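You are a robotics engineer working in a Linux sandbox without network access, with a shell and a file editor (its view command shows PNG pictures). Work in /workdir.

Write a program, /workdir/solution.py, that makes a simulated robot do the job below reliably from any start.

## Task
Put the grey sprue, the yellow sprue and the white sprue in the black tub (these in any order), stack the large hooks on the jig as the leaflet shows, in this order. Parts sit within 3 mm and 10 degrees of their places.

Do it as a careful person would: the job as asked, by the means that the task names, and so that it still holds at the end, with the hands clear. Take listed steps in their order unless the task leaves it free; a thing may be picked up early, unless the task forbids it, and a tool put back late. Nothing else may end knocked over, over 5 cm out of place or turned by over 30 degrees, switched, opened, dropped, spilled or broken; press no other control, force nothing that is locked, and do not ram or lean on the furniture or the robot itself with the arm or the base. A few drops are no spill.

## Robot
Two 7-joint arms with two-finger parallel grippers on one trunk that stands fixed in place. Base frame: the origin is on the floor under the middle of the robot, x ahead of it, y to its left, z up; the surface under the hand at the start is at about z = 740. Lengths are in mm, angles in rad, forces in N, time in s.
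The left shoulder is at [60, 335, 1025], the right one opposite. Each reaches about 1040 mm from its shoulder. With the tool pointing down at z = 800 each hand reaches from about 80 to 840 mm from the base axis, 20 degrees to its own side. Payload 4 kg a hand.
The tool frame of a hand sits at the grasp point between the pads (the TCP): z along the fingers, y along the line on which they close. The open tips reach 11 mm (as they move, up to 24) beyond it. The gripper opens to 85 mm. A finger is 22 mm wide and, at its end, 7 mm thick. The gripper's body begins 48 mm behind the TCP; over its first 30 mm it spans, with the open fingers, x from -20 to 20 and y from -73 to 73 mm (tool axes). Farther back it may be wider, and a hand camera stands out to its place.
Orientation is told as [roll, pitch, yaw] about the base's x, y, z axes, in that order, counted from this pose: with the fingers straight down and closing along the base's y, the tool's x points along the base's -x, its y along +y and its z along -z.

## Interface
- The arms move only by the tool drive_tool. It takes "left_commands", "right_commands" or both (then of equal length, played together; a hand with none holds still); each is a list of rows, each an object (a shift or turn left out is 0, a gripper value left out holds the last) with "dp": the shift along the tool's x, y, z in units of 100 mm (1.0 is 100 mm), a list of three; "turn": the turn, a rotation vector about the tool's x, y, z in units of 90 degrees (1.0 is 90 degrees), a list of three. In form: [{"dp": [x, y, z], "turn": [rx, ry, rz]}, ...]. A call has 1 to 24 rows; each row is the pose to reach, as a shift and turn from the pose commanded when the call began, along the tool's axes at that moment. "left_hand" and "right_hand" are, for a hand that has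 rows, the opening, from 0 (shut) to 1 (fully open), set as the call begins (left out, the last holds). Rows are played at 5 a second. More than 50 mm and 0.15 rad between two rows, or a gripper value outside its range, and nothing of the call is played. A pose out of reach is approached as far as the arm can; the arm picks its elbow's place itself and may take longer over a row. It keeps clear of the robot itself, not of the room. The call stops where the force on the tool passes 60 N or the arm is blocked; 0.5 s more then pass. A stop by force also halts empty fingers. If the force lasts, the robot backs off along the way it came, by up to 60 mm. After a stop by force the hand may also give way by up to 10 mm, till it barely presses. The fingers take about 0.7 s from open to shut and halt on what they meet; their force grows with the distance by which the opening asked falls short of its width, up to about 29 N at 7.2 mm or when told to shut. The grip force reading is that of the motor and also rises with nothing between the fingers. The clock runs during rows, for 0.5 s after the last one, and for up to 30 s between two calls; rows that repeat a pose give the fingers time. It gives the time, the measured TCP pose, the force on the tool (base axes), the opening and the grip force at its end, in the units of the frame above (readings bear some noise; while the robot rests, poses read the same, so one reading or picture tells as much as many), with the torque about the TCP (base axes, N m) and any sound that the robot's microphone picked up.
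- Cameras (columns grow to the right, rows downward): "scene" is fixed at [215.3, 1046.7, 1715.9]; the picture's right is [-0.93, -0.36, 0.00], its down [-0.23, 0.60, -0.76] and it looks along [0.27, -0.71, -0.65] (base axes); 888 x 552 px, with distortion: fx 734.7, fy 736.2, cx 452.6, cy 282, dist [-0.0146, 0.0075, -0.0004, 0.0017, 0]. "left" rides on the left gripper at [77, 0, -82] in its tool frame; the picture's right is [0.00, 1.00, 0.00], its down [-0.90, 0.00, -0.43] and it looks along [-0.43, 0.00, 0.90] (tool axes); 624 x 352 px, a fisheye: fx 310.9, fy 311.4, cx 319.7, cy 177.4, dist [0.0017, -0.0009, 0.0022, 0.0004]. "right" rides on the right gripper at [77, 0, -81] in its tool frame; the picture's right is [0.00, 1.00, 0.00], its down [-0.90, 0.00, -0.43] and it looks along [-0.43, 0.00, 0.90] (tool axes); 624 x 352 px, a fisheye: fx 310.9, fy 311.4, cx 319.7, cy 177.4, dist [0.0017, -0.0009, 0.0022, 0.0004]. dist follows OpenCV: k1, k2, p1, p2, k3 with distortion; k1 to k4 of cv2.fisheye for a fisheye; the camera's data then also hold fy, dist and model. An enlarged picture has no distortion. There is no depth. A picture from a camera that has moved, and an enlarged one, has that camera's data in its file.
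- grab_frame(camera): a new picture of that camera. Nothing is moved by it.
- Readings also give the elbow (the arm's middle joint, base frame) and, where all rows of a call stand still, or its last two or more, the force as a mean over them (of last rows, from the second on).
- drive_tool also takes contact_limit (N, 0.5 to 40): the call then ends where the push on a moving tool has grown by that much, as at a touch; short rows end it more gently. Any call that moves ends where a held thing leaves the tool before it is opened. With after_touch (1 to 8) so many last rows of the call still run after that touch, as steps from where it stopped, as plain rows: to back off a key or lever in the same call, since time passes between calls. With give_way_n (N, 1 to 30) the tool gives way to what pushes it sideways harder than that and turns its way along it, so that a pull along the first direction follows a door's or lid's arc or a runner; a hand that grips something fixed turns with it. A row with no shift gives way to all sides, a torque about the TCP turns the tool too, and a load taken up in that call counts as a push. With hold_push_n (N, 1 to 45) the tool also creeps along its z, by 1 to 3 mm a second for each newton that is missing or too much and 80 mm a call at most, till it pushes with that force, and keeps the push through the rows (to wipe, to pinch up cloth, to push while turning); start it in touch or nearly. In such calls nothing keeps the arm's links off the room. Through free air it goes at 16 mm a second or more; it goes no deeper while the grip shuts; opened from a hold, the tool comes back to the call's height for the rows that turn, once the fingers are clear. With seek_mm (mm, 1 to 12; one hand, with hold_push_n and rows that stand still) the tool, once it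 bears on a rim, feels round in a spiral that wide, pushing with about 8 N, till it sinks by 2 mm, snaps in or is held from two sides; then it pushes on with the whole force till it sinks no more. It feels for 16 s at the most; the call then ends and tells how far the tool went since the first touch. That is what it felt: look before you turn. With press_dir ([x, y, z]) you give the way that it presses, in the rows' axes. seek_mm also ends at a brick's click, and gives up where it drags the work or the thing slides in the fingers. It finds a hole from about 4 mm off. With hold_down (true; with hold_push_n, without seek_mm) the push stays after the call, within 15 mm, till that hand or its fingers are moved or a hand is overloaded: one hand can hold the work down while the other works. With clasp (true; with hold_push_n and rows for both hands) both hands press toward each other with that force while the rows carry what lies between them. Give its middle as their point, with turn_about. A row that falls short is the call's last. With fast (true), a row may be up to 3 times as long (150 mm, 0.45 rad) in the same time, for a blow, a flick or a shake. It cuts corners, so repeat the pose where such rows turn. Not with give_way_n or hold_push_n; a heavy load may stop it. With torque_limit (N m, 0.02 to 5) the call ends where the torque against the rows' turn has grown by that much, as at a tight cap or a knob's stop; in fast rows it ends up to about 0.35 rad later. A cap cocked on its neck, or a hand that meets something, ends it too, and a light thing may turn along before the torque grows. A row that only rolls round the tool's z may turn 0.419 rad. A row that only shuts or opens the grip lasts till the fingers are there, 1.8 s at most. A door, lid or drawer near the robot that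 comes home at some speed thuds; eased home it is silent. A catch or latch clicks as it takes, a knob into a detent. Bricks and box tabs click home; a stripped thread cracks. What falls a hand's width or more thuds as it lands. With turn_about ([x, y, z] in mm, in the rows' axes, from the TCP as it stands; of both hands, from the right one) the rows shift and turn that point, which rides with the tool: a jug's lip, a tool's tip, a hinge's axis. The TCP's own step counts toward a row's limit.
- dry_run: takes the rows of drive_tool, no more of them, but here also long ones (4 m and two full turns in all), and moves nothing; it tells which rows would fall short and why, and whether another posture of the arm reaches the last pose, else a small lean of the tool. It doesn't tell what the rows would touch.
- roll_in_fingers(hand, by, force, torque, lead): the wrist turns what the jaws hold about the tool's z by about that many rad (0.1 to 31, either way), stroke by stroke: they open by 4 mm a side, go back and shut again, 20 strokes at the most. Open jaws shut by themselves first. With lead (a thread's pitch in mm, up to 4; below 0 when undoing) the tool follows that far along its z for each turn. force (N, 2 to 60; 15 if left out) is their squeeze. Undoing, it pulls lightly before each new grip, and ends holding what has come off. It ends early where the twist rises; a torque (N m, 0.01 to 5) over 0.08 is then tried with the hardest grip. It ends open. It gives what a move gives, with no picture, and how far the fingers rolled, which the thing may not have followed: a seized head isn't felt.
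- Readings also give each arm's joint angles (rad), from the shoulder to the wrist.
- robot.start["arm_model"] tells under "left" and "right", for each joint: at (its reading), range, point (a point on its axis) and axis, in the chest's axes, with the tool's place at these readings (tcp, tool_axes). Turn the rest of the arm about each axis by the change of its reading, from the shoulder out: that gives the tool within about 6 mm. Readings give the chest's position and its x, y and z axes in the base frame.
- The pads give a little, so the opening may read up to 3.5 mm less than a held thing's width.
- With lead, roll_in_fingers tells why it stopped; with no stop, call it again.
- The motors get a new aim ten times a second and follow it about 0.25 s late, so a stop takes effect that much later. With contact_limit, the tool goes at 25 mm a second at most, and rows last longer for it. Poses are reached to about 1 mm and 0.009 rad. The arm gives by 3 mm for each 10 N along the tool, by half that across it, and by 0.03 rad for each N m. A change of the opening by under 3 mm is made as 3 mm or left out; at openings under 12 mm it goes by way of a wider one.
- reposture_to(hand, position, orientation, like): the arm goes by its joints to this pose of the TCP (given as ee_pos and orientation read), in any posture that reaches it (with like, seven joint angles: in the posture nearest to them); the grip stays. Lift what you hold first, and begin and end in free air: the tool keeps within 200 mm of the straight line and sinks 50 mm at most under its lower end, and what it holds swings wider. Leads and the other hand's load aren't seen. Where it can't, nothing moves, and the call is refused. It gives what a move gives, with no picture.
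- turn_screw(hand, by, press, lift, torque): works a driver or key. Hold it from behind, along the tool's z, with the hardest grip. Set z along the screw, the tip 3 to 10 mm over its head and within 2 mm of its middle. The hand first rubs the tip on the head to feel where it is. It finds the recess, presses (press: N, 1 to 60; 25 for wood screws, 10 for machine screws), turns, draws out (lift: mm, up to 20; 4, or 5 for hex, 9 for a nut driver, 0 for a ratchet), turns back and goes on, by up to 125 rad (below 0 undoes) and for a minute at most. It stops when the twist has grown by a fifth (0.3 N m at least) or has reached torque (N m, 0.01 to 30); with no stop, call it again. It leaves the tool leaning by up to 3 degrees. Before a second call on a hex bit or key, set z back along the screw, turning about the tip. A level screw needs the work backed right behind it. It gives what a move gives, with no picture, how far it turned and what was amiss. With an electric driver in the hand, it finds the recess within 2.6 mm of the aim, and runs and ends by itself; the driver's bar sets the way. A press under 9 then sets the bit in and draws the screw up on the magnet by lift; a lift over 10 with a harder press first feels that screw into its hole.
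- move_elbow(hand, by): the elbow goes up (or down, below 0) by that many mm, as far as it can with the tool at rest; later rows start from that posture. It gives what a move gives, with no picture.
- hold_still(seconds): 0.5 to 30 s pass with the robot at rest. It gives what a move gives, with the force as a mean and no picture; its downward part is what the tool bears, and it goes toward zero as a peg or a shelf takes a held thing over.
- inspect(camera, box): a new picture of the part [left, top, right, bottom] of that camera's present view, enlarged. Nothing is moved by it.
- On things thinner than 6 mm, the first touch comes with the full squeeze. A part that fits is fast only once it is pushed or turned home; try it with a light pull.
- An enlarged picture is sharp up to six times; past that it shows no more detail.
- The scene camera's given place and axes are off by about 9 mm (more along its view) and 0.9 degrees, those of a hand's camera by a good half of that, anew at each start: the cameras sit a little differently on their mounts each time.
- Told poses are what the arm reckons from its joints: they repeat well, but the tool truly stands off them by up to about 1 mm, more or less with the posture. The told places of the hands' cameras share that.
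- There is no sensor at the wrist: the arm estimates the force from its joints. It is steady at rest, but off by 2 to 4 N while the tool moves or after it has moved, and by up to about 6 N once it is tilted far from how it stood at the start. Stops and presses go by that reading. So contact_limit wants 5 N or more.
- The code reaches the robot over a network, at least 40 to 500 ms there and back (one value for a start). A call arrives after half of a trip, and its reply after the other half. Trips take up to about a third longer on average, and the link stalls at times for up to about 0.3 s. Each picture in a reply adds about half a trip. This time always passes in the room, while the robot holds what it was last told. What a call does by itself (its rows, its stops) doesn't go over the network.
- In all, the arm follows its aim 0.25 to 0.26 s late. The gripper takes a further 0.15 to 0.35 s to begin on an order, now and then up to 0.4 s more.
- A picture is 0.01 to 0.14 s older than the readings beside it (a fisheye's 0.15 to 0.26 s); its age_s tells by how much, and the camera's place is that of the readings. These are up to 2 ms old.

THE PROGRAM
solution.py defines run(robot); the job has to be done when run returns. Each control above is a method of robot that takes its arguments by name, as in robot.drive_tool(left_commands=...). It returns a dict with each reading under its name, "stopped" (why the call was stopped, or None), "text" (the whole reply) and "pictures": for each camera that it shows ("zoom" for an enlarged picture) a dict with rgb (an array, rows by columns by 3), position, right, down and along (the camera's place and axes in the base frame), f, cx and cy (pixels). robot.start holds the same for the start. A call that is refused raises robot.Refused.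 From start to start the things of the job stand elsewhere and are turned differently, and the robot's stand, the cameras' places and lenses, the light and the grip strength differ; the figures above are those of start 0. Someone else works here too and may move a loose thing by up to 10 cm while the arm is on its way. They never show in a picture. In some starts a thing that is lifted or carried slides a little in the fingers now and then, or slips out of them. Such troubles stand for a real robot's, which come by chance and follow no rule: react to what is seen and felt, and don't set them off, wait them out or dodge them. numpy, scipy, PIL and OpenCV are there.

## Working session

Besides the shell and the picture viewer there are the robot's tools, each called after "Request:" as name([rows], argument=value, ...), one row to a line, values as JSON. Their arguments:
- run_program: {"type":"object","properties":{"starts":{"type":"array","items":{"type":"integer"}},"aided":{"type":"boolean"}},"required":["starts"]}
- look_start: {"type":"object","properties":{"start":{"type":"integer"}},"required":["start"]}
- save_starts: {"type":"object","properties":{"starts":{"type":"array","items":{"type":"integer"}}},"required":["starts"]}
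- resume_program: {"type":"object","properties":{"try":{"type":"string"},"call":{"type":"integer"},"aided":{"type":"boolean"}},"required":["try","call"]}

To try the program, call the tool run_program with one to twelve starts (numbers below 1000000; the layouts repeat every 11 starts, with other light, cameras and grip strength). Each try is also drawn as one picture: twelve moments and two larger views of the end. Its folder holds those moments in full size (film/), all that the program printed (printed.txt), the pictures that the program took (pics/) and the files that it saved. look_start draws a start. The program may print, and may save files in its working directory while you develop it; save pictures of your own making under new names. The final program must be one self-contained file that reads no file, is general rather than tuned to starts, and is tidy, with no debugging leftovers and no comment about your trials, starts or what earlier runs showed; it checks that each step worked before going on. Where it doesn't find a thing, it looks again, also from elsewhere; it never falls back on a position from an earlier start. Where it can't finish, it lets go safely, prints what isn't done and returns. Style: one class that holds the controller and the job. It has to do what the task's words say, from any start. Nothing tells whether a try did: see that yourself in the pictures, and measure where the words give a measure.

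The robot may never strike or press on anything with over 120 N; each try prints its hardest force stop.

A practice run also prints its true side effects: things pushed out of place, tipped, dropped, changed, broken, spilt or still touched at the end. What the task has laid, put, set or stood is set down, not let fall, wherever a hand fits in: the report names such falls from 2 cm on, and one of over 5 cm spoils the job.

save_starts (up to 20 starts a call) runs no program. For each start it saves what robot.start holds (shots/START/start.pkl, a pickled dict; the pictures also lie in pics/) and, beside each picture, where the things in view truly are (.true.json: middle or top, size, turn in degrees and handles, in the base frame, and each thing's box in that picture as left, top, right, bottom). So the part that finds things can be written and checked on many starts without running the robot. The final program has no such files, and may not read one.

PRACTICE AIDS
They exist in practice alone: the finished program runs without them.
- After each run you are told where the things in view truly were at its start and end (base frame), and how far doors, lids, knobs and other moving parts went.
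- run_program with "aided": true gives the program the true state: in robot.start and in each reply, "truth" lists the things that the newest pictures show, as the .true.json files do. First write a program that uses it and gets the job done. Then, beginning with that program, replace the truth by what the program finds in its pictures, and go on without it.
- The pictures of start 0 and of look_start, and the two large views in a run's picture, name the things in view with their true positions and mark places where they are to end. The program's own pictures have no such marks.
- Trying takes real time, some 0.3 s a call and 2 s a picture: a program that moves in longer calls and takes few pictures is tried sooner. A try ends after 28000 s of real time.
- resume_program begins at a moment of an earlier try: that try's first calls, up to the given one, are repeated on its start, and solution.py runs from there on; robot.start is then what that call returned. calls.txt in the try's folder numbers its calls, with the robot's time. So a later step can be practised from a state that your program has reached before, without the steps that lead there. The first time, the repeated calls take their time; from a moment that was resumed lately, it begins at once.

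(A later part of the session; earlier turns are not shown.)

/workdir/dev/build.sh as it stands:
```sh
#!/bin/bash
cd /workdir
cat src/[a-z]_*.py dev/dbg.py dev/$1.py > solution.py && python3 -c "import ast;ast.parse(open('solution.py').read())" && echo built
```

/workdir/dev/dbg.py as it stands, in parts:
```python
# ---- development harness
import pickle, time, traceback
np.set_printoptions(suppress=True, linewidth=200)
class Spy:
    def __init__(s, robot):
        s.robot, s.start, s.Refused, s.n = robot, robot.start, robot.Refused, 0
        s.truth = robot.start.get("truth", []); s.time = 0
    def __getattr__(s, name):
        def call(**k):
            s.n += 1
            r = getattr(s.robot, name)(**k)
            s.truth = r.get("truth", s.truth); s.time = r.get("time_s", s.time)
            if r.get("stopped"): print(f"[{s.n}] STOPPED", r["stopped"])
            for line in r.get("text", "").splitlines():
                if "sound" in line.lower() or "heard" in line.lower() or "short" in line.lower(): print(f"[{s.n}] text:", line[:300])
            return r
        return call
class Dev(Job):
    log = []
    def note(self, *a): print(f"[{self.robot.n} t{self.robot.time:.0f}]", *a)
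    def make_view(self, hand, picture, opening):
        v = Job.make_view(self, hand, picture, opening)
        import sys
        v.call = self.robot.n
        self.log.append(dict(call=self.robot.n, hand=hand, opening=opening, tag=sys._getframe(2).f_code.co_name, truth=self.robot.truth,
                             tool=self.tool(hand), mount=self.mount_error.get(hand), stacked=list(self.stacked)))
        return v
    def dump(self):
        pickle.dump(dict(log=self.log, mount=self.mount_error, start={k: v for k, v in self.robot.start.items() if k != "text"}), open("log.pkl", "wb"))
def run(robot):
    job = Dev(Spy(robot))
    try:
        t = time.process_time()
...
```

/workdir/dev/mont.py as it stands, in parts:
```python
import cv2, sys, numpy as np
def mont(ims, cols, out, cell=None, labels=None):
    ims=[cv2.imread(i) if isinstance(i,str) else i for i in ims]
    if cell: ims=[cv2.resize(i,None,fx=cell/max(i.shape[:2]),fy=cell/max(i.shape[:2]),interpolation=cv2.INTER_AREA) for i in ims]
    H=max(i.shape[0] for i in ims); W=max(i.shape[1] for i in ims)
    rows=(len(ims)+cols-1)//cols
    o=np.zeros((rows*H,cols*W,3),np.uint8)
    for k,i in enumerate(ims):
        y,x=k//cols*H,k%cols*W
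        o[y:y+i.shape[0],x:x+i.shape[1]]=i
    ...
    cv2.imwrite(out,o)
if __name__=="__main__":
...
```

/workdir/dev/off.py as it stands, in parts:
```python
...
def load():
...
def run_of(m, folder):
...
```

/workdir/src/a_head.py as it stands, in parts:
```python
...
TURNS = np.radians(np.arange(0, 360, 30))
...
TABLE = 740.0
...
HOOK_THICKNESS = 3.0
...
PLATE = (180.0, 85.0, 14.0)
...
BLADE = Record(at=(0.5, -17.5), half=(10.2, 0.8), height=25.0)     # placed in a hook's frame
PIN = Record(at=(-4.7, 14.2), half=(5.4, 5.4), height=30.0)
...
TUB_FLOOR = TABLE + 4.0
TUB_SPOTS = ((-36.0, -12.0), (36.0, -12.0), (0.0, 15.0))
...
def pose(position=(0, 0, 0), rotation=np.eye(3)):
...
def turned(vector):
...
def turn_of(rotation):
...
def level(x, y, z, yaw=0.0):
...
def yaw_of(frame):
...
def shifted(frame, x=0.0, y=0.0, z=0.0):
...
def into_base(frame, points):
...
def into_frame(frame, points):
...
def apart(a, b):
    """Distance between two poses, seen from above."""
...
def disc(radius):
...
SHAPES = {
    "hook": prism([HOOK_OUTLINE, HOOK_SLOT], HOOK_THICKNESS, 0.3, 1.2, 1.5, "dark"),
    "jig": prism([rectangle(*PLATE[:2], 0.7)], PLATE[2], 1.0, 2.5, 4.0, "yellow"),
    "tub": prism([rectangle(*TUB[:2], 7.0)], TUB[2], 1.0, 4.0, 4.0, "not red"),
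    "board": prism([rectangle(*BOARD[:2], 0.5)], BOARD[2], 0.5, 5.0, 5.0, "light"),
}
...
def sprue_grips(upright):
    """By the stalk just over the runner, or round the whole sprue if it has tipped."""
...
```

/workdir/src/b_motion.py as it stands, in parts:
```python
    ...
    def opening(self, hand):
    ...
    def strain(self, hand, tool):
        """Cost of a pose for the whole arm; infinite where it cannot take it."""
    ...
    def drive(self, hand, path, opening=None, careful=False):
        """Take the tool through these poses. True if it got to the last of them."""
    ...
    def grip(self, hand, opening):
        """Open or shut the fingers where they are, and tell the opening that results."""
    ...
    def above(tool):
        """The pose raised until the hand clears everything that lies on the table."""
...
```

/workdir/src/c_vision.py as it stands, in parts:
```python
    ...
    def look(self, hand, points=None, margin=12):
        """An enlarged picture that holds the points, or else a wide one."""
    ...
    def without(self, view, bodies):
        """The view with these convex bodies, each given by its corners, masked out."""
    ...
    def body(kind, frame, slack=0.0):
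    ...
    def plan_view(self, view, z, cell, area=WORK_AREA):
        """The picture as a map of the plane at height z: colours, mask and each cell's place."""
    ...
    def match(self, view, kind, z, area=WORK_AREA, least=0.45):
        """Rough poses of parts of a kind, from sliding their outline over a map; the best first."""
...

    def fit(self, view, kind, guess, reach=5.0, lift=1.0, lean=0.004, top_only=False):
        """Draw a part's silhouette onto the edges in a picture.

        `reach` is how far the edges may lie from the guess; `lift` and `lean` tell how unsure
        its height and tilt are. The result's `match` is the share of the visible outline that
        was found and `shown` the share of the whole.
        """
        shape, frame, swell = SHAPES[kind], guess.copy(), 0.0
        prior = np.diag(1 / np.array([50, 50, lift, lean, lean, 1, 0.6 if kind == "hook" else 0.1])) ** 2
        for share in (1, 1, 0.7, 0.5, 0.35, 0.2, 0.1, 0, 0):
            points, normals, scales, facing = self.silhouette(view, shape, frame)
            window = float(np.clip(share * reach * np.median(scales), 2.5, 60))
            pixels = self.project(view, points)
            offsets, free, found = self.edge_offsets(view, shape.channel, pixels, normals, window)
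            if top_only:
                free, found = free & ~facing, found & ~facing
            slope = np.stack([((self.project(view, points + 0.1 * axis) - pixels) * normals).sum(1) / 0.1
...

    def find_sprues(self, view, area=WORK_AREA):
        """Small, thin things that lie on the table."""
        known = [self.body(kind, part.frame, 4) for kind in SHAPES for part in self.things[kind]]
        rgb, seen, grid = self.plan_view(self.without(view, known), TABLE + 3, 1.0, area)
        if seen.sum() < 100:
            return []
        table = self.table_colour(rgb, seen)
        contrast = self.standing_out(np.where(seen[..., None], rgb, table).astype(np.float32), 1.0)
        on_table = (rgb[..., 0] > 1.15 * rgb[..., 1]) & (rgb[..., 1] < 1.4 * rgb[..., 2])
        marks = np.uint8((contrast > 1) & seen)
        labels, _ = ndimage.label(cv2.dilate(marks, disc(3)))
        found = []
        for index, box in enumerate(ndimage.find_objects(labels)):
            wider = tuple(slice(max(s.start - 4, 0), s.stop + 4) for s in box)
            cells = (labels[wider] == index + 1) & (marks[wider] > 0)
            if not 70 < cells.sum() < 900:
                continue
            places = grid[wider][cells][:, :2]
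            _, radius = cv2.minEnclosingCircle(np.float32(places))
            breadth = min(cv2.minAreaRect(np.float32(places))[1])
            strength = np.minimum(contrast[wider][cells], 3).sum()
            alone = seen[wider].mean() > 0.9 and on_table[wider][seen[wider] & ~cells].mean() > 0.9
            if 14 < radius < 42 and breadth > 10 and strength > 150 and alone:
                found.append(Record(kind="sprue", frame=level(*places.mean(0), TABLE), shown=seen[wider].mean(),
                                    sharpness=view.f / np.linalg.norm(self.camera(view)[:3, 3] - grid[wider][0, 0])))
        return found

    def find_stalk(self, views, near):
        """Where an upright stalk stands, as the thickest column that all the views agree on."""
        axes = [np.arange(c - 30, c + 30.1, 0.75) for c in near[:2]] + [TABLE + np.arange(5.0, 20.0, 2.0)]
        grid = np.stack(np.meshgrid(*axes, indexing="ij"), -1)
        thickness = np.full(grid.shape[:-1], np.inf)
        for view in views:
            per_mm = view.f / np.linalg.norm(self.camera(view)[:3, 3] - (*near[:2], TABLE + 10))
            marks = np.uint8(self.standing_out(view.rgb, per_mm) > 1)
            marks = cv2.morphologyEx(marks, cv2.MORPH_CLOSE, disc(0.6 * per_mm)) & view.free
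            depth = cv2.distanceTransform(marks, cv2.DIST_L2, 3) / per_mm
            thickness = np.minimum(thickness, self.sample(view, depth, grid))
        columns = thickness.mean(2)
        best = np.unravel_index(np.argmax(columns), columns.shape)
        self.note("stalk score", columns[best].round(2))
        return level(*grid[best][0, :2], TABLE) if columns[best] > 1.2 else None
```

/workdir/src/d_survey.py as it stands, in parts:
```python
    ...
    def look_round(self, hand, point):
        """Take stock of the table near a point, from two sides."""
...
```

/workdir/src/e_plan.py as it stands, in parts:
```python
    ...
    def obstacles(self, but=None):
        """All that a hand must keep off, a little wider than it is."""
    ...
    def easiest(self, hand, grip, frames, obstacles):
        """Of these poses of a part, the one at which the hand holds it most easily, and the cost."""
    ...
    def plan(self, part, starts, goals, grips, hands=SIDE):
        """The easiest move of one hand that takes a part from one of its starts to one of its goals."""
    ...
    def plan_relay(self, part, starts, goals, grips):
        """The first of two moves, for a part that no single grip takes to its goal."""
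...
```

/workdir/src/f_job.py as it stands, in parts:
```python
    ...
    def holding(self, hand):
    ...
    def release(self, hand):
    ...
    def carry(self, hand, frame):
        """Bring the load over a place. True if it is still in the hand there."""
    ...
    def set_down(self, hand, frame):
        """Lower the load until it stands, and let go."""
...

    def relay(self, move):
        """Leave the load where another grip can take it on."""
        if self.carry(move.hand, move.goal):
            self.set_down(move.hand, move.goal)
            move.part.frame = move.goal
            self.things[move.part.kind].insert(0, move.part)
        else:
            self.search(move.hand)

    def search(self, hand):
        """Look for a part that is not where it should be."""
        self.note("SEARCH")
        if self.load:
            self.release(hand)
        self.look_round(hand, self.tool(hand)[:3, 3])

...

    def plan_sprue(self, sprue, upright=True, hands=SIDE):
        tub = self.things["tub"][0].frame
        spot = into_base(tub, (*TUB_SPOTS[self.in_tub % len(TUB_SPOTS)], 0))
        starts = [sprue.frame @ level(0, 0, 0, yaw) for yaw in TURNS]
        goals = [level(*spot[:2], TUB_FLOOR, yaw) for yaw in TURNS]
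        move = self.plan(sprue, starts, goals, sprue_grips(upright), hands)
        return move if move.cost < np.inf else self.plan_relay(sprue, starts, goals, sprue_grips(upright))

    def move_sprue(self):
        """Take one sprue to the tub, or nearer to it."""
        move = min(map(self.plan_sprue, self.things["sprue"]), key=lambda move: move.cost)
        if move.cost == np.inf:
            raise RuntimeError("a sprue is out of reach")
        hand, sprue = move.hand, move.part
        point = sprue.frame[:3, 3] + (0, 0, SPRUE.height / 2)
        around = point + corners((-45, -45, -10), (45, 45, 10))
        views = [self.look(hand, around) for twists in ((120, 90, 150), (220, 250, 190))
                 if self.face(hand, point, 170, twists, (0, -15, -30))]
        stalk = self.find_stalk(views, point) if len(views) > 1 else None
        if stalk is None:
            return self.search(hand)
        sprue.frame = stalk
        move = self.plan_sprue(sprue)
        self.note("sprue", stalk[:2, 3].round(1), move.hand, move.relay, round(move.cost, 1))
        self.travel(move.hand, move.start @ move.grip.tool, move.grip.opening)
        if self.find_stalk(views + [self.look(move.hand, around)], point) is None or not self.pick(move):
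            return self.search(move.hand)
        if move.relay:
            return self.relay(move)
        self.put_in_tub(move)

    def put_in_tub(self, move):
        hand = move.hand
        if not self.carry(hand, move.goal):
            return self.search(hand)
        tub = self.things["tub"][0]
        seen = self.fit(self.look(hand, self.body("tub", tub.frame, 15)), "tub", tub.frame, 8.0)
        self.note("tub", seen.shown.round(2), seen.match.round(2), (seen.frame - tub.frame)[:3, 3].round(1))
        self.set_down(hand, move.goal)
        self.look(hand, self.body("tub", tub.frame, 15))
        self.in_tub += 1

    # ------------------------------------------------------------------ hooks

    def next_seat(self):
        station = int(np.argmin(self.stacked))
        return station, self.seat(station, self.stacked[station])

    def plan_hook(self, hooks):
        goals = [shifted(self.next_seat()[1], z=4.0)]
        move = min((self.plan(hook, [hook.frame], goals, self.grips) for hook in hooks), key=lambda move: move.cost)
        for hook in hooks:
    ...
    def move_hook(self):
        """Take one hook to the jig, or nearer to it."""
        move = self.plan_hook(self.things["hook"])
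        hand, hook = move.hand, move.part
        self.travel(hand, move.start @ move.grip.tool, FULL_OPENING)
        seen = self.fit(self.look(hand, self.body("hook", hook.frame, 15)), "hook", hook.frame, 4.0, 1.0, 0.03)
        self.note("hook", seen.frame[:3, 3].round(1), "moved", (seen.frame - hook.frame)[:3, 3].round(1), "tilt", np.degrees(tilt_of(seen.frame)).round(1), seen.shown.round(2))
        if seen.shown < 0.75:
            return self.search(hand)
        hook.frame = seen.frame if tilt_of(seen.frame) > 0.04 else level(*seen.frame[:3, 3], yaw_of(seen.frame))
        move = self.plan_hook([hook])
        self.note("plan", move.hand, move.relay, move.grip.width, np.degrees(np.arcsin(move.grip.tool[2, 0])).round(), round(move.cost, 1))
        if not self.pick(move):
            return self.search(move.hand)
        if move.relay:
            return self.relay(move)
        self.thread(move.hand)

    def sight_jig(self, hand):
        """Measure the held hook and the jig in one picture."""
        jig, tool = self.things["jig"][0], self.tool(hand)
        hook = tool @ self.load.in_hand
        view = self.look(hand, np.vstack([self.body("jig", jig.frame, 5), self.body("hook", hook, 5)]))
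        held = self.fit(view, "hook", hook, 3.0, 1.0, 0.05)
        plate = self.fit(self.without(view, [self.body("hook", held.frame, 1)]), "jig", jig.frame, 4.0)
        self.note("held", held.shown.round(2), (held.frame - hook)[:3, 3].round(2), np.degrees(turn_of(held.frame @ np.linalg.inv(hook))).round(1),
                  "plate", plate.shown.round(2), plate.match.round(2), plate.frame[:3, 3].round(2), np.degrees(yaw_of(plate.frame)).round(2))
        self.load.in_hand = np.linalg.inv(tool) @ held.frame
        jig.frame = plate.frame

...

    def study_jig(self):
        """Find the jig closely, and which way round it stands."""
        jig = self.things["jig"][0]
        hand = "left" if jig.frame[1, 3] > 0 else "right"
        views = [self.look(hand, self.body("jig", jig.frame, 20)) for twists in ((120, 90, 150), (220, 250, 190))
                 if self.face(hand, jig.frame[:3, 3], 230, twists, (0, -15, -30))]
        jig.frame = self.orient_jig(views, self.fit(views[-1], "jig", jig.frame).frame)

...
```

View /tmp/a.png

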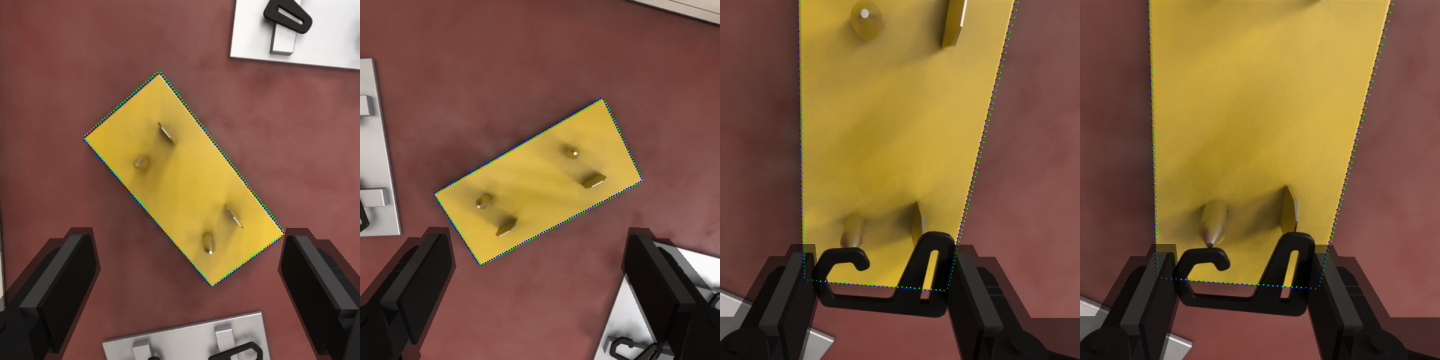

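```bash
cd /workdir; python3 - <<'EOF'
s=open('src/c_vision.py').read()
s=s.replace("def fit(self, view, kind, guess, reach=5.0, lift=1.0, lean=0.004, top_only=False):","def fit(self, view, kind, guess, reach=5.0, lift=1.0, lean=0.004, spread=20.0, top_only=False):")
s=s.replace("np.array([50, 50, lift, lean, lean, 1,","np.array([spread, spread, lift, lean, lean, 1,")
s=s.replace('''`reach` is how far the edges may lie from the guess; `lift` and `lean` tell how unsure
        its height and tilt are.''','''`reach` is how far the edges may lie from the guess; `lift`, `lean` and `spread` tell how
        unsure its height, tilt and place are.''')
s=s.replace('''        known = [self.body(kind, part.frame, 4) for kind in SHAPES for part in self.things[kind]]
        rgb, seen, grid = self.plan_view(self.without(view, known), TABLE + 3, 1.0, area)''','''        rgb, seen, grid = self.plan_view(self.bare_table(view), TABLE + 3, 1.0, area)''')
s=s.replace('''    def find_sprues(self''','''    def bare_table(self, view):
        return self.without(view, [self.body(kind, part.frame, 4) for kind in SHAPES for part in self.things[kind]])

    def find_sprues(self''')
s=s.replace("np.arange(c - 30, c + 30.1, 0.75)","np.arange(c - 18, c + 18.1, 0.75)")
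s=s.replace("disc(0.6 * per_mm)) & view.free","disc(0.6 * per_mm)) & self.bare_table(view).free")
open('src/c_vision.py','w').write(s)

s=open('src/f_job.py').read()
i=s.index("    def relay(self, move):"); k=s.index("    def search(self, hand):")
s=s[:i]+'''    def leave(self, hand, frame):
        """Leave the load at a free place, to be taken up again."""
        part = self.load.part
        if not self.carry(hand, frame):
            return self.search(hand)
        self.set_down(hand, frame)
        part.frame = frame
        self.things[part.kind].insert(0, part)

'''+s[k:]
s=s.replace("return self.relay(move)","return self.leave(move.hand, move.goal)")
i=s.index("    def plan_sprue("); k=s.index("    def move_sprue(")
s=s[:i]+'''    def tub_places(self):
        spot = into_base(self.things["tub"][0].frame, (*TUB_SPOTS[self.in_tub % len(TUB_SPOTS)], 0))
        return [level(*spot[:2], TUB_FLOOR, yaw) for yaw in TURNS]

    def plan_sprue(self, sprue, upright=True):
        task = sprue, [sprue.frame @ level(0, 0, 0, yaw) for yaw in TURNS], self.tub_places(), sprue_grips(upright)
        move = self.plan(*task)
        return move if move.cost < np.inf else self.plan_relay(*task)

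'''+s[k:]
i=s.index("    def put_in_tub("); k=s.index("    # ------------------------------------------------------------------ hooks")
s=s[:i]+'''    def put_in_tub(self, move):
        hand = move.hand
        for _ in range(3):
            goal, _ = self.easiest(hand, move.grip, self.tub_places(), self.obstacles())
            if goal is None:
                break
            if not self.carry(hand, goal):
                return self.search(hand)
            tub = self.things["tub"][0]
            seen = self.fit(self.look(hand, self.body("tub", tub.frame, 15)), "tub", tub.frame, 8.0, spread=5.0)
            self.note("tub", seen.shown.round(2), seen.match.round(2), (seen.frame - tub.frame)[:3, 3].round(1))
            if seen.match > 0.7 and apart(seen.frame, tub.frame) < 6:
                self.set_down(hand, goal)
                self.look(hand, self.body("tub", tub.frame, 15))
                self.in_tub += 1
                return
            self.look_round(hand, tub.frame[:3, 3])
        self.leave(hand, move.start)

'''+s[k:]
s=s.replace("        self.thread(move.hand)\n","        self.put_on_jig(move)\n")
i=s.index("    def sight_jig("); k=s.index("    def study_jig(")
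s=s[:i]+'''    def sight_load(self, hand, view):
        """Measure how the hook sits in the fingers, in which it may have slid or swung."""
        tool = self.tool(hand)
        expected = tool @ self.load.in_hand
        best = self.fit(view, "hook", expected, 3.0, 1.0, 0.05)
        if best.match < 0.8:
            for x, z, swing in itertools.product((0, -6, 6), (0, 4), (0, -0.3, 0.3, -0.6, 0.6)):
                guess = pose(expected[:3, 3] + tool[:3, :3] @ (x, 0, z), turned(swing * tool[:3, 1]) @ expected[:3, :3])
                best = max(best, self.fit(view, "hook", guess, 4.0, 4.0, 0.2), key=lambda seen: seen.shown)
        self.note("held", best.shown.round(2), best.match.round(2), ((best.frame - expected)[:3, 3] @ tool[:3, :3]).round(2), np.degrees(turn_of(best.frame @ np.linalg.inv(expected)) @ tool[:3, :3]).round(1), self.opening(hand))
        if best.match > 0.6:
            self.load.in_hand = np.linalg.inv(tool) @ best.frame
        return best.match > 0.6

    def sight_jig(self, hand):
        """Measure the held hook and the jig in one picture. True if both are made out."""
        jig, tool = self.things["jig"][0], self.tool(hand)
        view = self.look(hand, np.vstack([self.body("jig", jig.frame, 5), self.body("hook", tool @ self.load.in_hand, 8)]))
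        held = self.sight_load(hand, view)
        view = self.without(view, [self.body("hook", tool @ self.load.in_hand, 1)])
        plate = self.fit(view, "jig", shifted(jig.frame, z=TABLE + PLATE[2] / 2 - jig.frame[2, 3]), 4.0, 0.7, spread=1.0)
        self.note("plate", plate.shown.round(2), plate.match.round(2), into_frame(jig.frame, plate.frame[:3, 3]).round(2), plate.frame[:3, 3].round(2), np.degrees(yaw_of(plate.frame)).round(2))
        if plate.match < 0.7 or plate.shown < 0.25 or apart(plate.frame, jig.frame) > 4:
            return False
        jig.frame = plate.frame
        return held

    def thread(self, hand):
        """Lower the held hook over blade and pin. True if it gets down to the stack."""
        station, _ = self.next_seat()
        self.drive(hand, [shifted(self.seat(station, 0) @ np.linalg.inv(self.load.in_hand), z=PIN.height + 3)])
        if not self.holding(hand) or not self.sight_jig(hand):
            return False
        seat = self.next_seat()[1]
        tool = seat @ np.linalg.inv(self.load.in_hand)
        lowest = into_base(tool, self.load.grip.points)[:, 2].min()
        tool = shifted(tool, z=max(0.0, seat[2, 3] - HOOK_THICKNESS / 2 - lowest) + 1.0)
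        entry = shifted(tool, z=TABLE + PLATE[2] + BLADE.height + 4 - seat[2, 3] - 1.0)
        entry = shifted(self.seat(station, 0) @ np.linalg.inv(self.load.in_hand), z=BLADE.height + 2.5)
        for _ in range(2):
            self.drive(hand, [entry], careful=True)
            self.note("entry off", into_frame(seat, self.tool(hand)[:3, 3] - entry[:3, 3] + seat[:3, 3]).round(2))
            if abs((self.tool(hand) - entry)[:3, 3] @ seat[:3, 1]) < 0.4:
                break
        self.peek(hand)
        self.drive(hand, [tool], careful=True)
        self.note("threaded; off", ((self.tool(hand) - tool)[:3, 3] @ seat[:3, :3]).round(2), self.readings[hand + "_ft_force"])
        return self.tool(hand)[2, 3] - tool[2, 3] < 2.0

    def peek(self, hand):
        self.look(hand, self.body("hook", self.tool(hand) @ self.load.in_hand, 8))

    def put_on_jig(self, move):
        hand = move.hand
        for _ in range(4):
            station, seat = self.next_seat()
            if self.strain(hand, self.above(seat @ np.linalg.inv(self.load.in_hand))) == np.inf:
                break
            if not self.carry(hand, seat):
                return self.search(hand)
            if not self.sight_jig(hand):
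                self.note("JIG LOST")
                self.look_round(hand, self.things["jig"][0].frame[:3, 3])
            elif self.thread(hand):
                self.release(hand)
                self.check_stack(hand, station)
                return
        self.leave(hand, move.start)

    def check_stack(self, hand, station):
        seat = self.next_seat()[1]
        top = self.fit(self.look(hand, self.body("hook", seat, 15)), "hook", seat, 2.5, 2.0, 0.004, top_only=True)
        self.note("seated", top.shown.round(2), top.match.round(2), into_frame(seat, top.frame[:3, 3]).round(2), np.degrees(turn_of(np.linalg.inv(seat) @ top.frame)).round(1))
        self.stacked[station] += 1

'''+s[k:]
s=s.replace("        entry = shifted(tool, z=TABLE + PLATE[2] + BLADE.height + 4 - seat[2, 3] - 1.0)\n","")
open('src/f_job.py','w').write(s)

s=open('dev/dbg.py').read()
s=s.replace('''    def note(self, *a): print(f"[{self.robot.n} t{self.robot.time:.0f}]", *a)''','''    notes = []
    def note(self, *a):
        self.notes.append(f"[{self.robot.n} t{self.robot.time:.0f}] " + " ".join(map(str, a)))
        if str(a[0]).isupper(): LOUD.append(self.notes[-1])''')
s=s.replace('''print(f"[{s.n}] STOPPED", r["stopped"])''','''Dev.notes.append(f"[{s.n}] STOPPED " + r["stopped"][:150]); LOUD.append(f"[{s.n}] STOP " + r["stopped"][28:75])''')
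s=s.replace('''print(f"[{s.n}] text:", line[:300])''','''Dev.notes.append(f"[{s.n}] text: " + line[:300]); LOUD.append(f"[{s.n}] " + line[:60])''')
s=s.replace("class Spy:","LOUD = []\nclass Spy:")
s=s.replace("tag=sys._getframe(2).f_code.co_name,","tag=next(n for n in (sys._getframe(k).f_code.co_name for k in range(2, 6)) if n[0] != '<'),")
s=s.replace("stacked=list(self.stacked)))","stacked=list(self.stacked), things=copy.deepcopy(self.things), in_tub=self.in_tub,\n                             in_hand=self.load and self.load.in_hand.copy(), leaflet=self.leaflet))")
s=s.replace("import pickle, time, traceback","import pickle, time, traceback, copy")
s=s.replace("    def dump(self):\n","    def dump(self):\n        open('notes.txt', 'w').write('\\n'.join(self.notes) + '\\n'); print('; '.join(LOUD)[:900])\n")
open('dev/dbg.py','w').write(s)
EOF
dev/build.sh x2
```

```text
built
```

Request:
run_program(starts=[0,3,8], aided=true)

```text
start 0: the program ran to its end; ended at 533 s after 303 calls; force stops 0; side effects: none; picture: runs/011_start0/film.png
truly, at the start (base frame, mm): grey sprue middle [807.0, 214.0, 751.0], turned 92.0 degrees; black tub top [848.0, -240.0, 744.0], turned -121.0 degrees; yellow sprue middle [420.0, -29.0, 751.0], turned 178.0 degrees; white sprue middle [510.0, 103.0, 751.0], turned 168.0 degrees; counting jig middle [697.0, 26.0, 762.0], turned -47.0 degrees; large hook middle [599.0, 359.0, 753.0], turned -87.0 degrees; large hook middle [616.0, 275.0, 753.0], turned -149.0 degrees; large hook middle [631.0, 203.0, 753.0], turned 120.0 degrees; large hook middle [730.0, 227.0, 753.0], turned -73.0 degrees; large hook middle [689.0, 310.0, 753.0], turned 107.0 degrees; large hook middle [547.0, -122.0, 753.0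], turned -14.0 degrees; large hook middle [545.0, -204.0, 753.0], turned -6.0 degrees; large hook middle [546.0, -289.0, 753.0], turned -23.0 degrees; large hook middle [621.0, -136.0, 753.0], turned 158.0 degrees; large hook middle [630.0, -205.0, 753.0], turned 7.0 degrees; cooling board middle [584.0, -212.0, 746.0], turned -91.0 degrees
truly, at the end (base frame, mm): grey sprue middle [840.0, -239.0, 755.0], turned 30.0 degrees; black tub top [848.0, -240.0, 744.0], turned -121.0 degrees; yellow sprue middle [870.0, -211.0, 755.0], turned -121.0 degrees; white sprue middle [833.0, -274.0, 755.0], turned -104.0 degrees; counting jig middle [697.0, 26.0, 762.0], turned -47.0 degrees; large hook middle [668.0, 58.0, 758.0], turned -47.0 degrees; large hook middle [712.0, -22.0, 766.0], turned -22.0 degrees; large hook middle [728.0, -7.0, 758.0], turned -46.0 degrees; large hook middle [668.0, 58.0, 755.0], turned -47.0 degrees; large hook middle [729.0, -7.0, 755.0], turned -47.0 degrees; large hook middle [668.0, 56.0, 761.0], turned -47.0 degrees; large hook middle [730.0, -8.0, 764.0], turned -47.0 degrees; large hook middle [729.0, -9.0, 761.0], turned -46.0 degrees; large hook middle [668.0, 56.0, 767.0], turned -47.0 degrees; large hook middle [668.0, 56.0, 764.0], turned -46.0 degrees
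cpu 25 calls 303 time 532.6
[45 t96] SEARCH; [197 t362] SEARCH

start 3: the program ran to its end; ended at 1019 s after 504 calls; force stops 0; side effects: none; picture: runs/011_start3/film.png
truly, at the start (base frame, mm): grey sprue middle [504.0, 203.0, 751.0], turned 43.0 degrees; black tub top [769.0, -216.0, 744.0], turned -87.0 degrees; yellow sprue middle [445.0, 1.0, 751.0], turned 147.0 degrees; white sprue middle [828.0, 208.0, 751.0], turned -69.0 degrees; counting jig middle [746.0, 67.0, 762.0], turned 23.0 degrees; large hook middle [604.0, 414.0, 753.0], turned -96.0 degrees; large hook middle [607.0, 328.0, 753.0], turned -158.0 degrees; large hook middle [611.0, 256.0, 753.0], turned 111.0 degrees; large hook middle [713.0, 263.0, 753.0], turned -82.0 degrees; large hook middle [685.0, 351.0, 753.0], turned 98.0 degrees; large hook middle [534.0, -149.0, 753.0], turned -2.0 degrees; large hook middle [549.0, -230.0, 753.0], turned 6.0 degrees; large hook middle [567.0, -313.0, 753.0], turned -11.0 degrees; large hook middle [609.0, -147.0, 753.0], turned 170.0 degrees; large hook middle [631.0, -213.0, 753.0], turned 19.0 degrees; cooling board middle [588.0, -230.0, 746.0], turned -79.0 degrees
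truly, at the end (base frame, mm): grey sprue middle [780.0, -187.0, 755.0], turned 5.0 degrees; black tub top [769.0, -216.0, 744.0], turned -87.0 degrees; yellow sprue middle [780.0, -243.0, 755.0], turned -154.0 degrees; white sprue middle [523.0, 66.0, 750.0], turned -47.0 degrees; counting jig middle [749.0, 66.0, 762.0], turned 22.0 degrees; large hook middle [794.0, 85.0, 758.0], turned 20.0 degrees; large hook middle [794.0, 84.0, 764.0], turned 22.0 degrees; large hook middle [794.0, 84.0, 761.0], turned 23.0 degrees; large hook middle [709.0, 51.0, 755.0], turned 22.0 degrees; large hook middle [791.0, 85.0, 755.0], turned 22.0 degrees; large hook middle [709.0, 50.0, 758.0], turned 21.0 degrees; large hook middle [709.0, 51.0, 761.0], turned 22.0 degrees; large hook middle [710.0, 50.0, 764.0], turned 22.0 degrees; large hook middle [620.0, -129.0, 754.0], turned 174.0 degrees; large hook middle [793.0, 84.0, 767.0], turned 23.0 degrees; leaflet middle [965.0, 112.0, 873.0], turned -90.0 degrees
Traceback (most recent call last):
  File "solution.py", line 1219, in run
    main(job)
    ~~~~^^^^^
  File "solution.py", line 1227, in main
    job.work()
    ~~~~~~~~^^
  File "solution.py", line 1175, in work
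    self.move_hook() if self.things["hook"] else self.survey()
    ~~~~~~~~~~~~~~^^
  File "solution.py", line 1067, in move_hook
    move = self.plan_hook(self.things["hook"])
  File "solution.py", line 1062, in plan_hook
    raise RuntimeError("a hook cannot be gripped where it lies")
RuntimeError: a hook cannot be gripped where it lies

[68] STOP ): the held thing left the tool; the commanded ; [71 t141] SEARCH; [85] STOP ): the held thing left the tool; the commanded ; [88 t175] SEARCH; [121] STOP ): the held thing left the tool; the commanded ; [121 t240] SEARCH; [134 t267] SEARCH; [144 t290] SEARCH; [154 t312] SEARCH; [164 t335] SEARCH; [174 t357] SEARCH; [184 t380] SEARCH; [194 t402] SEARCH; [228] STOP : the held thing left the tool; the commanded p; [229 t468] SEARCH; [243 t498] SEARCH; [261] STOP : the held thing left the tool; the commanded p; [261 t531] SEARCH; [269 t547] SEARCH; [275 t559] SEARCH; [359] STOP : the force on the tool changed by as much as w; [371 t710] JIG LOST; [377 t718] JIG LOST; [392 t741] SEARCH; [405 t772] SEARCH; [418 t803] SEARCH; [431 t834] SEARCH; [444 t865] SEARCH; [457 t897] SEARCH; [470 t928] SEARCH; [482 t954] SEARCH

start 8: the program ran to its end; ended at 158 s after 83 calls; force stops 0; side effects: none; picture: runs/011_start8/film.png
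truly, at the start (base frame, mm): grey sprue middle [769.0, 384.0, 751.0], turned -125.0 degrees; black tub top [781.0, -158.0, 744.0], turned -102.0 degrees; yellow sprue middle [789.0, 288.0, 751.0], turned 101.0 degrees; white sprue middle [464.0, 438.0, 751.0], turned 119.0 degrees; counting jig middle [759.0, 113.0, 762.0], turned 94.0 degrees; large hook middle [588.0, 466.0, 753.0], turned -104.0 degrees; large hook middle [580.0, 381.0, 753.0], turned -166.0 degrees; large hook middle [574.0, 308.0, 753.0], turned 103.0 degrees; large hook middle [676.0, 302.0, 753.0], turned -90.0 degrees; large hook middle [660.0, 393.0, 753.0], turned 90.0 degrees; large hook middle [571.0, -26.0, 753.0], turned -13.0 degrees; large hook middle [569.0, -108.0, 753.0], turned -6.0 degrees; large hook middle [571.0, -193.0, 753.0], turned -22.0 degrees; large hook middle [644.0, -38.0, 753.0], turned 158.0 degrees; large hook middle [653.0, -107.0, 753.0], turned 7.0 degrees; cooling board middle [625.0, 389.0, 746.0], turned -90.0 degrees
truly, at the end (base frame, mm): grey sprue middle [756.0, 328.0, 751.0], turned -127.0 degrees; black tub top [781.0, -158.0, 744.0], turned -102.0 degrees; yellow sprue middle [789.0, 288.0, 751.0], turned 101.0 degrees; white sprue middle [786.0, -206.0, 755.0], turned 2.0 degrees; counting jig middle [759.0, 113.0, 762.0], turned 94.0 degrees; large hook middle [588.0, 466.0, 753.0], turned -104.0 degrees; large hook middle [580.0, 381.0, 753.0], turned -166.0 degrees; large hook middle [574.0, 308.0, 753.0], turned 103.0 degrees; large hook middle [676.0, 302.0, 753.0], turned -90.0 degrees; large hook middle [660.0, 393.0, 753.0], turned 90.0 degrees; large hook middle [571.0, -26.0, 753.0], turned -13.0 degrees; large hook middle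 [569.0, -108.0, 753.0], turned -6.0 degrees; large hook middle [571.0, -193.0, 753.0], turned -22.0 degrees; large hook middle [644.0, -38.0, 753.0], turned 158.0 degrees; large hook middle [653.0, -107.0, 753.0], turned 7.0 degrees; cooling board middle [625.0, 389.0, 746.0], turned -90.0 degrees
Traceback (most recent call last):
  File "solution.py", line 1219, in run
    main(job)
    ~~~~^^^^^
  File "solution.py", line 1227, in main
    job.work()
    ~~~~~~~~^^
  File "solution.py", line 1171, in work
    self.move_sprue() if self.things["sprue"] else self.survey()
    ~~~~~~~~~~~~~~~^^
  File "solution.py", line 1011, in move_sprue
    raise RuntimeError("a sprue is out of reach")
RuntimeError: a sprue is out of reach

[45 t92] SEARCH; [79 t152] SEARCH
```

```bash
cd /workdir; ls runs/011_start0 | head; sed -n '4,12p' runs/011_start0/notes.txt | cut -c1-140; echo ...; grep -n "seated\|threaded\|SEARCH" runs/011_start0/notes.txt | cut -c1-130; echo; sed -n '4,40p' runs/011_start8/notes.txt | cut -c1-140
```

```text
calls.txt
film
film.png
log.pkl
notes.txt
pics
printed.txt
solution.py
[41 t79] stock {'jig': 1, 'tub': 1, 'board': 2, 'hook': 10, 'sprue': 3}
[45 t96] stalk score 0.0
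[45 t96] SEARCH
[49 t104] stock {'jig': 1, 'tub': 1, 'board': 2, 'hook': 10, 'sprue': 3}
[53 t114] stalk score 2.66
[53 t114] sprue [442.2 122.2] right False 1.2
[55 t117] stalk score 2.61
[58 t124] picked right short -0.43 width 5.1 of 5.0 err [-0.14  0.04 -0.23]
[61 t129] tub 0.76 1.0 [ 0.3 -0.6  1.8]
...
6:[45 t96] SEARCH
39:[135 t264] threaded; off [-0.47  0.5   0.1 ] [1.5, -0.5, 0.1]
40:[138 t267] seated 0.48 0.9 [-0.54  0.41 -0.79] [ 0.1 -0.  -0.4]
50:[152 t292] threaded; off [-0.44 -0.09 -0.17] [0.8, -0.7, 2.4]
51:[155 t296] seated 0.5 0.93 [-1.01 -0.08 -1.31] [ 0.1 -0.1 -0.1]
60:[168 t315] threaded; off [-0.27  0.37 -0.72] [0.8, 0.5, 1.4]
61:[171 t318] seated 0.49 0.91 [-0.22  0.83 -0.5 ] [ 0.1 -0.  -0.5]
70:[186 t344] threaded; off [-0.36 -0.57  0.09] [1.2, -0.3, 0.7]
71:[189 t347] seated 0.48 0.9 [-0.64 -0.31 -0.86] [ 0.1 -0.  -0.5]
76:[197 t362] SEARCH
86:[214 t389] threaded; off [ 0.39 -0.3   0.42] [0.6, -0.6, 2.5]
87:[217 t392] seated 0.36 0.65 [0.29 0.63 0.9 ] [ 0.2 -0.2 -0.5]
96:[231 t415] threaded; off [-0.13  0.07 -0.08] [0.9, 0.9, -0.7]
97:[234 t419] seated 0.37 0.67 [-0.9   1.25  1.85] [ 0.2 -0.2  0.9]
106:[247 t436] threaded; off [0.14 0.17 0.18] [1.2, 1.2, 0.3]
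107:[250 t440] seated 0.48 0.82 [ 0.36  0.07 -1.06] [ 0.1  0.  -0.4]
116:[263 t457] threaded; off [-0.19  0.19  0.16] [-0.6, 0.3, 0.2]
117:[266 t460] seated 0.33 0.6 [-0.24  1.96  2.21] [ 0.1 -0.2  0.9]
126:[279 t483] threaded; off [ 0.2   0.12 -0.62] [-0.9, 0.6, -0.8]
127:[282 t486] seated 0.42 0.76 [ 0.87  0.9  -0.43] [ 0.1 -0.2 -0.4]
136:[299 t524] threaded; off [ 0.12  0.16 -0.05] [0.8, -3.1, -0.8]
137:[302 t528] seated 0.2 0.33 [-0.63 -4.07 -0.71] [-0.  -0.2 -1.8]

[41 t76] stock {'jig': 1, 'tub': 1, 'board': 2, 'hook': 10, 'sprue': 4}
[45 t92] stalk score 0.0
[45 t92] SEARCH
[49 t97] stock {'jig': 1, 'tub': 1, 'board': 2, 'hook': 10, 'sprue': 3}
[53 t104] stalk score 2.95
[53 t104] sprue [456.4 435.6] right False 2.2
[55 t105] stalk score 2.6
[58 t112] picked right short -0.24 width 4.8 of 5.0 err [-0.63 -0.1  -0.14]
[61 t117] tub 0.52 0.79 [-0.3  2.5  0.5]
[63 t121] set down short 0.2
[71 t137] stalk score 2.17
[71 t137] sprue [775.6 378.8] left False 4.0
[73 t141] stalk score 2.09
[76 t147] picked left short 0.1 width 0.0 of 5.0 err [-0.69  0.43  0.2 ]
[78 t151] pick failed 0.09901302621926789
[79 t152] SEARCH
[83 t158] stock {'jig': 1, 'tub': 1, 'board': 2, 'hook': 10, 'sprue': 2}
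```

```bash
cd /workdir; sed -n '4,52p' runs/011_start3/notes.txt | cut -c1-150
```

```text
[41 t80] stock {'jig': 1, 'tub': 1, 'board': 2, 'hook': 10, 'sprue': 3}
[45 t97] stalk score 2.56
[45 t97] sprue [441.4  -4.4] right False 0.5
[47 t100] stalk score 2.46
[50 t106] picked right short -0.16 width 5.2 of 5.0 err [0.23 0.15 0.04]
[53 t110] tub 0.61 0.92 [-1.  -1.1  2. ]
[55 t114] set down short 0.2
[62 t126] stalk score 2.44
[62 t126] sprue [497.5 209.5] right False 0.8
[64 t129] stalk score 2.23
[67 t135] picked right short 0.21 width 4.8 of 5.0 err [ 0.32 -0.42  0.31]
[68] STOPPED stopped in row 4 (right hand): the held thing left the tool; the commanded pose is now the measured one
[70 t140] pick failed 0.20999936958128274
[71 t141] SEARCH
[75 t150] stock {'jig': 1, 'tub': 1, 'board': 2, 'hook': 10, 'sprue': 2}
[79 t160] stalk score 1.92
[79 t160] sprue [483.2 221.3] right False 0.8
[81 t163] stalk score 1.92
[84 t169] picked right short -0.09 width 5.2 of 5.0 err [-0.12  0.13 -0.29]
[85] STOPPED stopped in row 4 (right hand): the held thing left the tool; the commanded pose is now the measured one
[87 t174] pick failed -0.09000063041878548
[88 t175] SEARCH
[92 t184] stock {'jig': 1, 'tub': 1, 'board': 2, 'hook': 10, 'sprue': 2}
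[96 t194] stalk score 1.44
[96 t194] sprue [485.5 230.9] right False 0.8
[98 t196] stalk score 1.43
[101 t202] picked right short -0.09 width 5.2 of 5.0 err [0.21 0.12 0.21]
[104 t207] tub 0.59 0.82 [-0.3 -1.8  2.2]
[106 t211] set down short -0.1
[114 t226] stalk score 2.49
[114 t226] sprue [835.7 210.4] left True 4.9
[116 t229] stalk score 2.49
[119 t235] picked left short -0.13 width 4.8 of 5.0 err [ 0.17 -0.05  0.07]
[121] STOPPED stopped in row 16 (left hand): the held thing left the tool; the commanded pose is now the measured one
[121 t240] SEARCH
[127 t250] stock {'jig': 1, 'tub': 1, 'board': 2, 'hook': 10, 'sprue': 1}
[132 t264] stalk score 1.34
[132 t264] sprue [519.1  61.2] right False 0.4
[134 t267] stalk score 1.09
[134 t267] SEARCH
[138 t277] stock {'jig': 1, 'tub': 1, 'board': 2, 'hook': 10, 'sprue': 1}
[142 t287] stalk score 1.38
[142 t287] sprue [518.8  61.2] right False 0.4
[144 t290] stalk score 1.09
[144 t290] SEARCH
[148 t299] stock {'jig': 1, 'tub': 1, 'board': 2, 'hook': 10, 'sprue': 1}
[152 t309] stalk score 1.31
[152 t309] sprue [518.8  61.3] right False 0.4
[154 t312] stalk score 1.09
```

```bash
cd /workdir; awk -F'[][ ]' '$2>=215 && $2<=420' runs/011_start3/notes.txt | grep -v "entry\|stock" | cut -c1-135 | awk 'NR<=14 || /STOP|SEARCH|LOST|hook \[|failed|seated|threaded/ || (NR>68 && NR<84)'; tail -4 runs/011_start3/notes.txt | cut -c1-140
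```

```text
[216 t447] threaded; off [0.48 0.62 0.22] [-0.2, 1.3, 1.2]
[219 t450] seated 0.47 0.88 [ 0.3   0.49 -1.48] [ 0.1  0.  -0.7]
[221 t454] hook [685.4 352.  753.6] moved [0.6 0.  0.6] tilt 0.5 0.96
[221 t454] plan left False 53.3 24.0 1.6
[224 t460] picked left short -0.49 width 53.2 of 53.3 err [ 0.55 -0.68 -0.09]
[227 t465] held 0.79 0.94 [-0.56 -0.    0.09] [-0.6  0.6 -0.1] 53.2
[227 t465] plate 0.4 1.0 [ 0.36  0.34 -0.02] [746.15  67.8  746.78] 23.37
[228] STOPPED stopped in row 3 (left hand): the held thing left the tool; the commanded pose is now the measured one
[229 t468] SEARCH
[237 t486] hook [ 534.2 -148.6  753.6] moved [ 0.2 -0.  -0.8] tilt 0.5 0.97
[237 t486] plan left False 53.3 24.0 5.0
[240 t493] picked left short 0.16 width 0.0 of 53.3 err [ 0.75 -1.49  3.86]
[242 t497] pick failed 0.1618905249473528
[243 t498] SEARCH
[249 t513] hook [604.3 414.  753.4] moved [ 1.  -0.3 -0.3] tilt 0.4 0.95
[260 t530] threaded; off [ 0.49 -0.68  2.21] [-2.1, 3.4, 4.5]
[261] STOPPED stopped in row 2 (left hand): the held thing left the tool; the commanded pose is now the measured one
[261 t531] SEARCH
[269 t547] hook [793.4  83.7 760.6] moved [1.1 0.5 2.2] tilt 8.1 0.52
[269 t547] SEARCH
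[275 t559] hook [793.7  84.  761.1] moved [1.5 0.4 2.5] tilt 8.6 0.6
[275 t559] SEARCH
[281 t574] hook [610.8 255.6 753.8] moved [-0.6  0.2  0.7] tilt 0.4 0.9
[292 t590] threaded; off [-0.29 -0.54  1.5 ] [-2.6, 1.4, 4.9]
[295 t593] seated 0.44 0.74 [-0.   -0.38  3.8 ] [ 0.1  0.1 -0.4]
[297 t597] hook [ 537.8 -152.2  753. ] moved [0.7 0.5 0.8] tilt 0.4 0.97
[308 t612] threaded; off [-0.3  -0.32  0.37] [-0.7, 0.9, 2.2]
[311 t615] seated 0.49 0.87 [ 0.13 -0.87  0.22] [ 0.1  0.1 -0.8]
[313 t619] hook [607.5 327.9 753.8] moved [ 0.7 -0.8  1. ] tilt 0.2 0.98
[325 t638] threaded; off [0.14 0.48 1.24] [-1.6, 2.1, 3.6]
[328 t641] seated 0.35 0.63 [0.45 1.73 4.86] [-0.3 -0.1 -0.4]
[331 t649] hook [ 548.6 -229.8  753.3] moved [-0.1  0.1  0.5] tilt 0.2 0.96
[342 t664] threaded; off [-0.65 -0.   -0.56] [-0.5, 0.6, 1.6]
[345 t668] seated 0.5 0.89 [ 0.42 -0.26 -0.54] [-0.1 -0.  -0.3]
[347 t670] hook [ 631.7 -212.   753. ] moved [ 0.9  0.8 -0.1] tilt 0.2 0.97
[353 t681] plate 0.6 1.0 [ 0.01 -0.94  0.62] [748.97  66.31 747.31] 22.12
[355 t682] held 0.64 0.82 [ 0.34  0.3  -0.33] [-0.   0.6  0.2] 38.4
[355 t682] plate 0.62 1.0 [-0.07  0.38 -0.12] [748.76  66.64 747.19] 22.1
[359] STOPPED stopped in row 2 (left hand): the force on the tool changed by as much as was asked; the commanded pose now lies on the r
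[359 t687] threaded; off [ 0.08 -0.26  1.55] [-2.2, 1.1, 1.8]
[362 t690] seated 0.42 0.75 [ 0.06 -0.14  4.49] [-0.2 -0.1 -0. ]
[365 t699] hook [ 567.7 -312.9  753.6] moved [ 1.  -0.3  0.4] tilt 1.0 0.92
[365 t699] plan right False 53.3 12.0 3.0
[368 t706] picked right short -0.13 width 22.0 of 53.3 err [0.55 0.24 2.77]
[371 t710] held 0.19 0.59 [ 8.94 -2.71 -2.03] [-17.7  -4.  -20.9] 22.0
[371 t710] plate 0.47 0.97 [-0.    0.32 -0.25] [748.64  66.94 746.93] 22.25
[371 t710] JIG LOST
[377 t718] held 0.18 0.6 [-2.47 -4.47  3.77] [-12.2   9.3 -21.8] 21.6
[377 t718] plate 0.49 1.0 [-0.    0.22 -1.83] [747.93  66.65 748.1 ] 22.23
[377 t718] JIG LOST
[392 t741] hook [ 567.2 -312.3  753.5] moved [-0.5  0.6 -0.1] tilt 2.3 0.14
[392 t741] SEARCH
[398 t755] hook [ 608.6 -146.8  753.8] moved [-0.6  0.6  0.7] tilt 0.2 0.96
[404 t771] pick failed 0.23146276612453676
[405 t772] SEARCH
[411 t786] hook [ 609.9 -142.3  754. ] moved [0.  0.4 1.7] tilt 0.7 0.99
[417 t802] pick failed -0.181199686699415
[418 t803] SEARCH
[498 t1012] entry off [ 0.19 -0.75 -0.2 ]
[499 t1013] entry off [ 0.13 -0.62 -0.1 ]
[501 t1015] threaded; off [ 0.24 -0.35  0.8 ] [0.6, 1.5, 3.0]
[504 t1019] seated 0.43 0.8 [ 0.64 -0.18 -1.02] [ 0.  -0.  -0.2]
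```

```bash
cd /workdir/dev; cat > t7.py <<'EOF'
from off import *
# usage: t7.py cell folder:call,call ...
m=load(); ims=[];labs=[]
for a in sys.argv[3:]:
    f,c=a.split(':'); j,L=run_of(m,'/workdir/runs/'+f)
    for n in map(int,c.split(',')):
        l=min(L,key=lambda l:abs(l['call']-n)); ims.append(l['file']); labs.append(f"{f[4:]} {l['call']} {l['tag']}")
mont(ims,int(sys.argv[1]),'/tmp/a.png',int(sys.argv[2]),labs)
EOF
python3 t7.py 4 340 011_start0:296,298,302 011_start3:130,132,358,371,392
```

```text
(no output)
```

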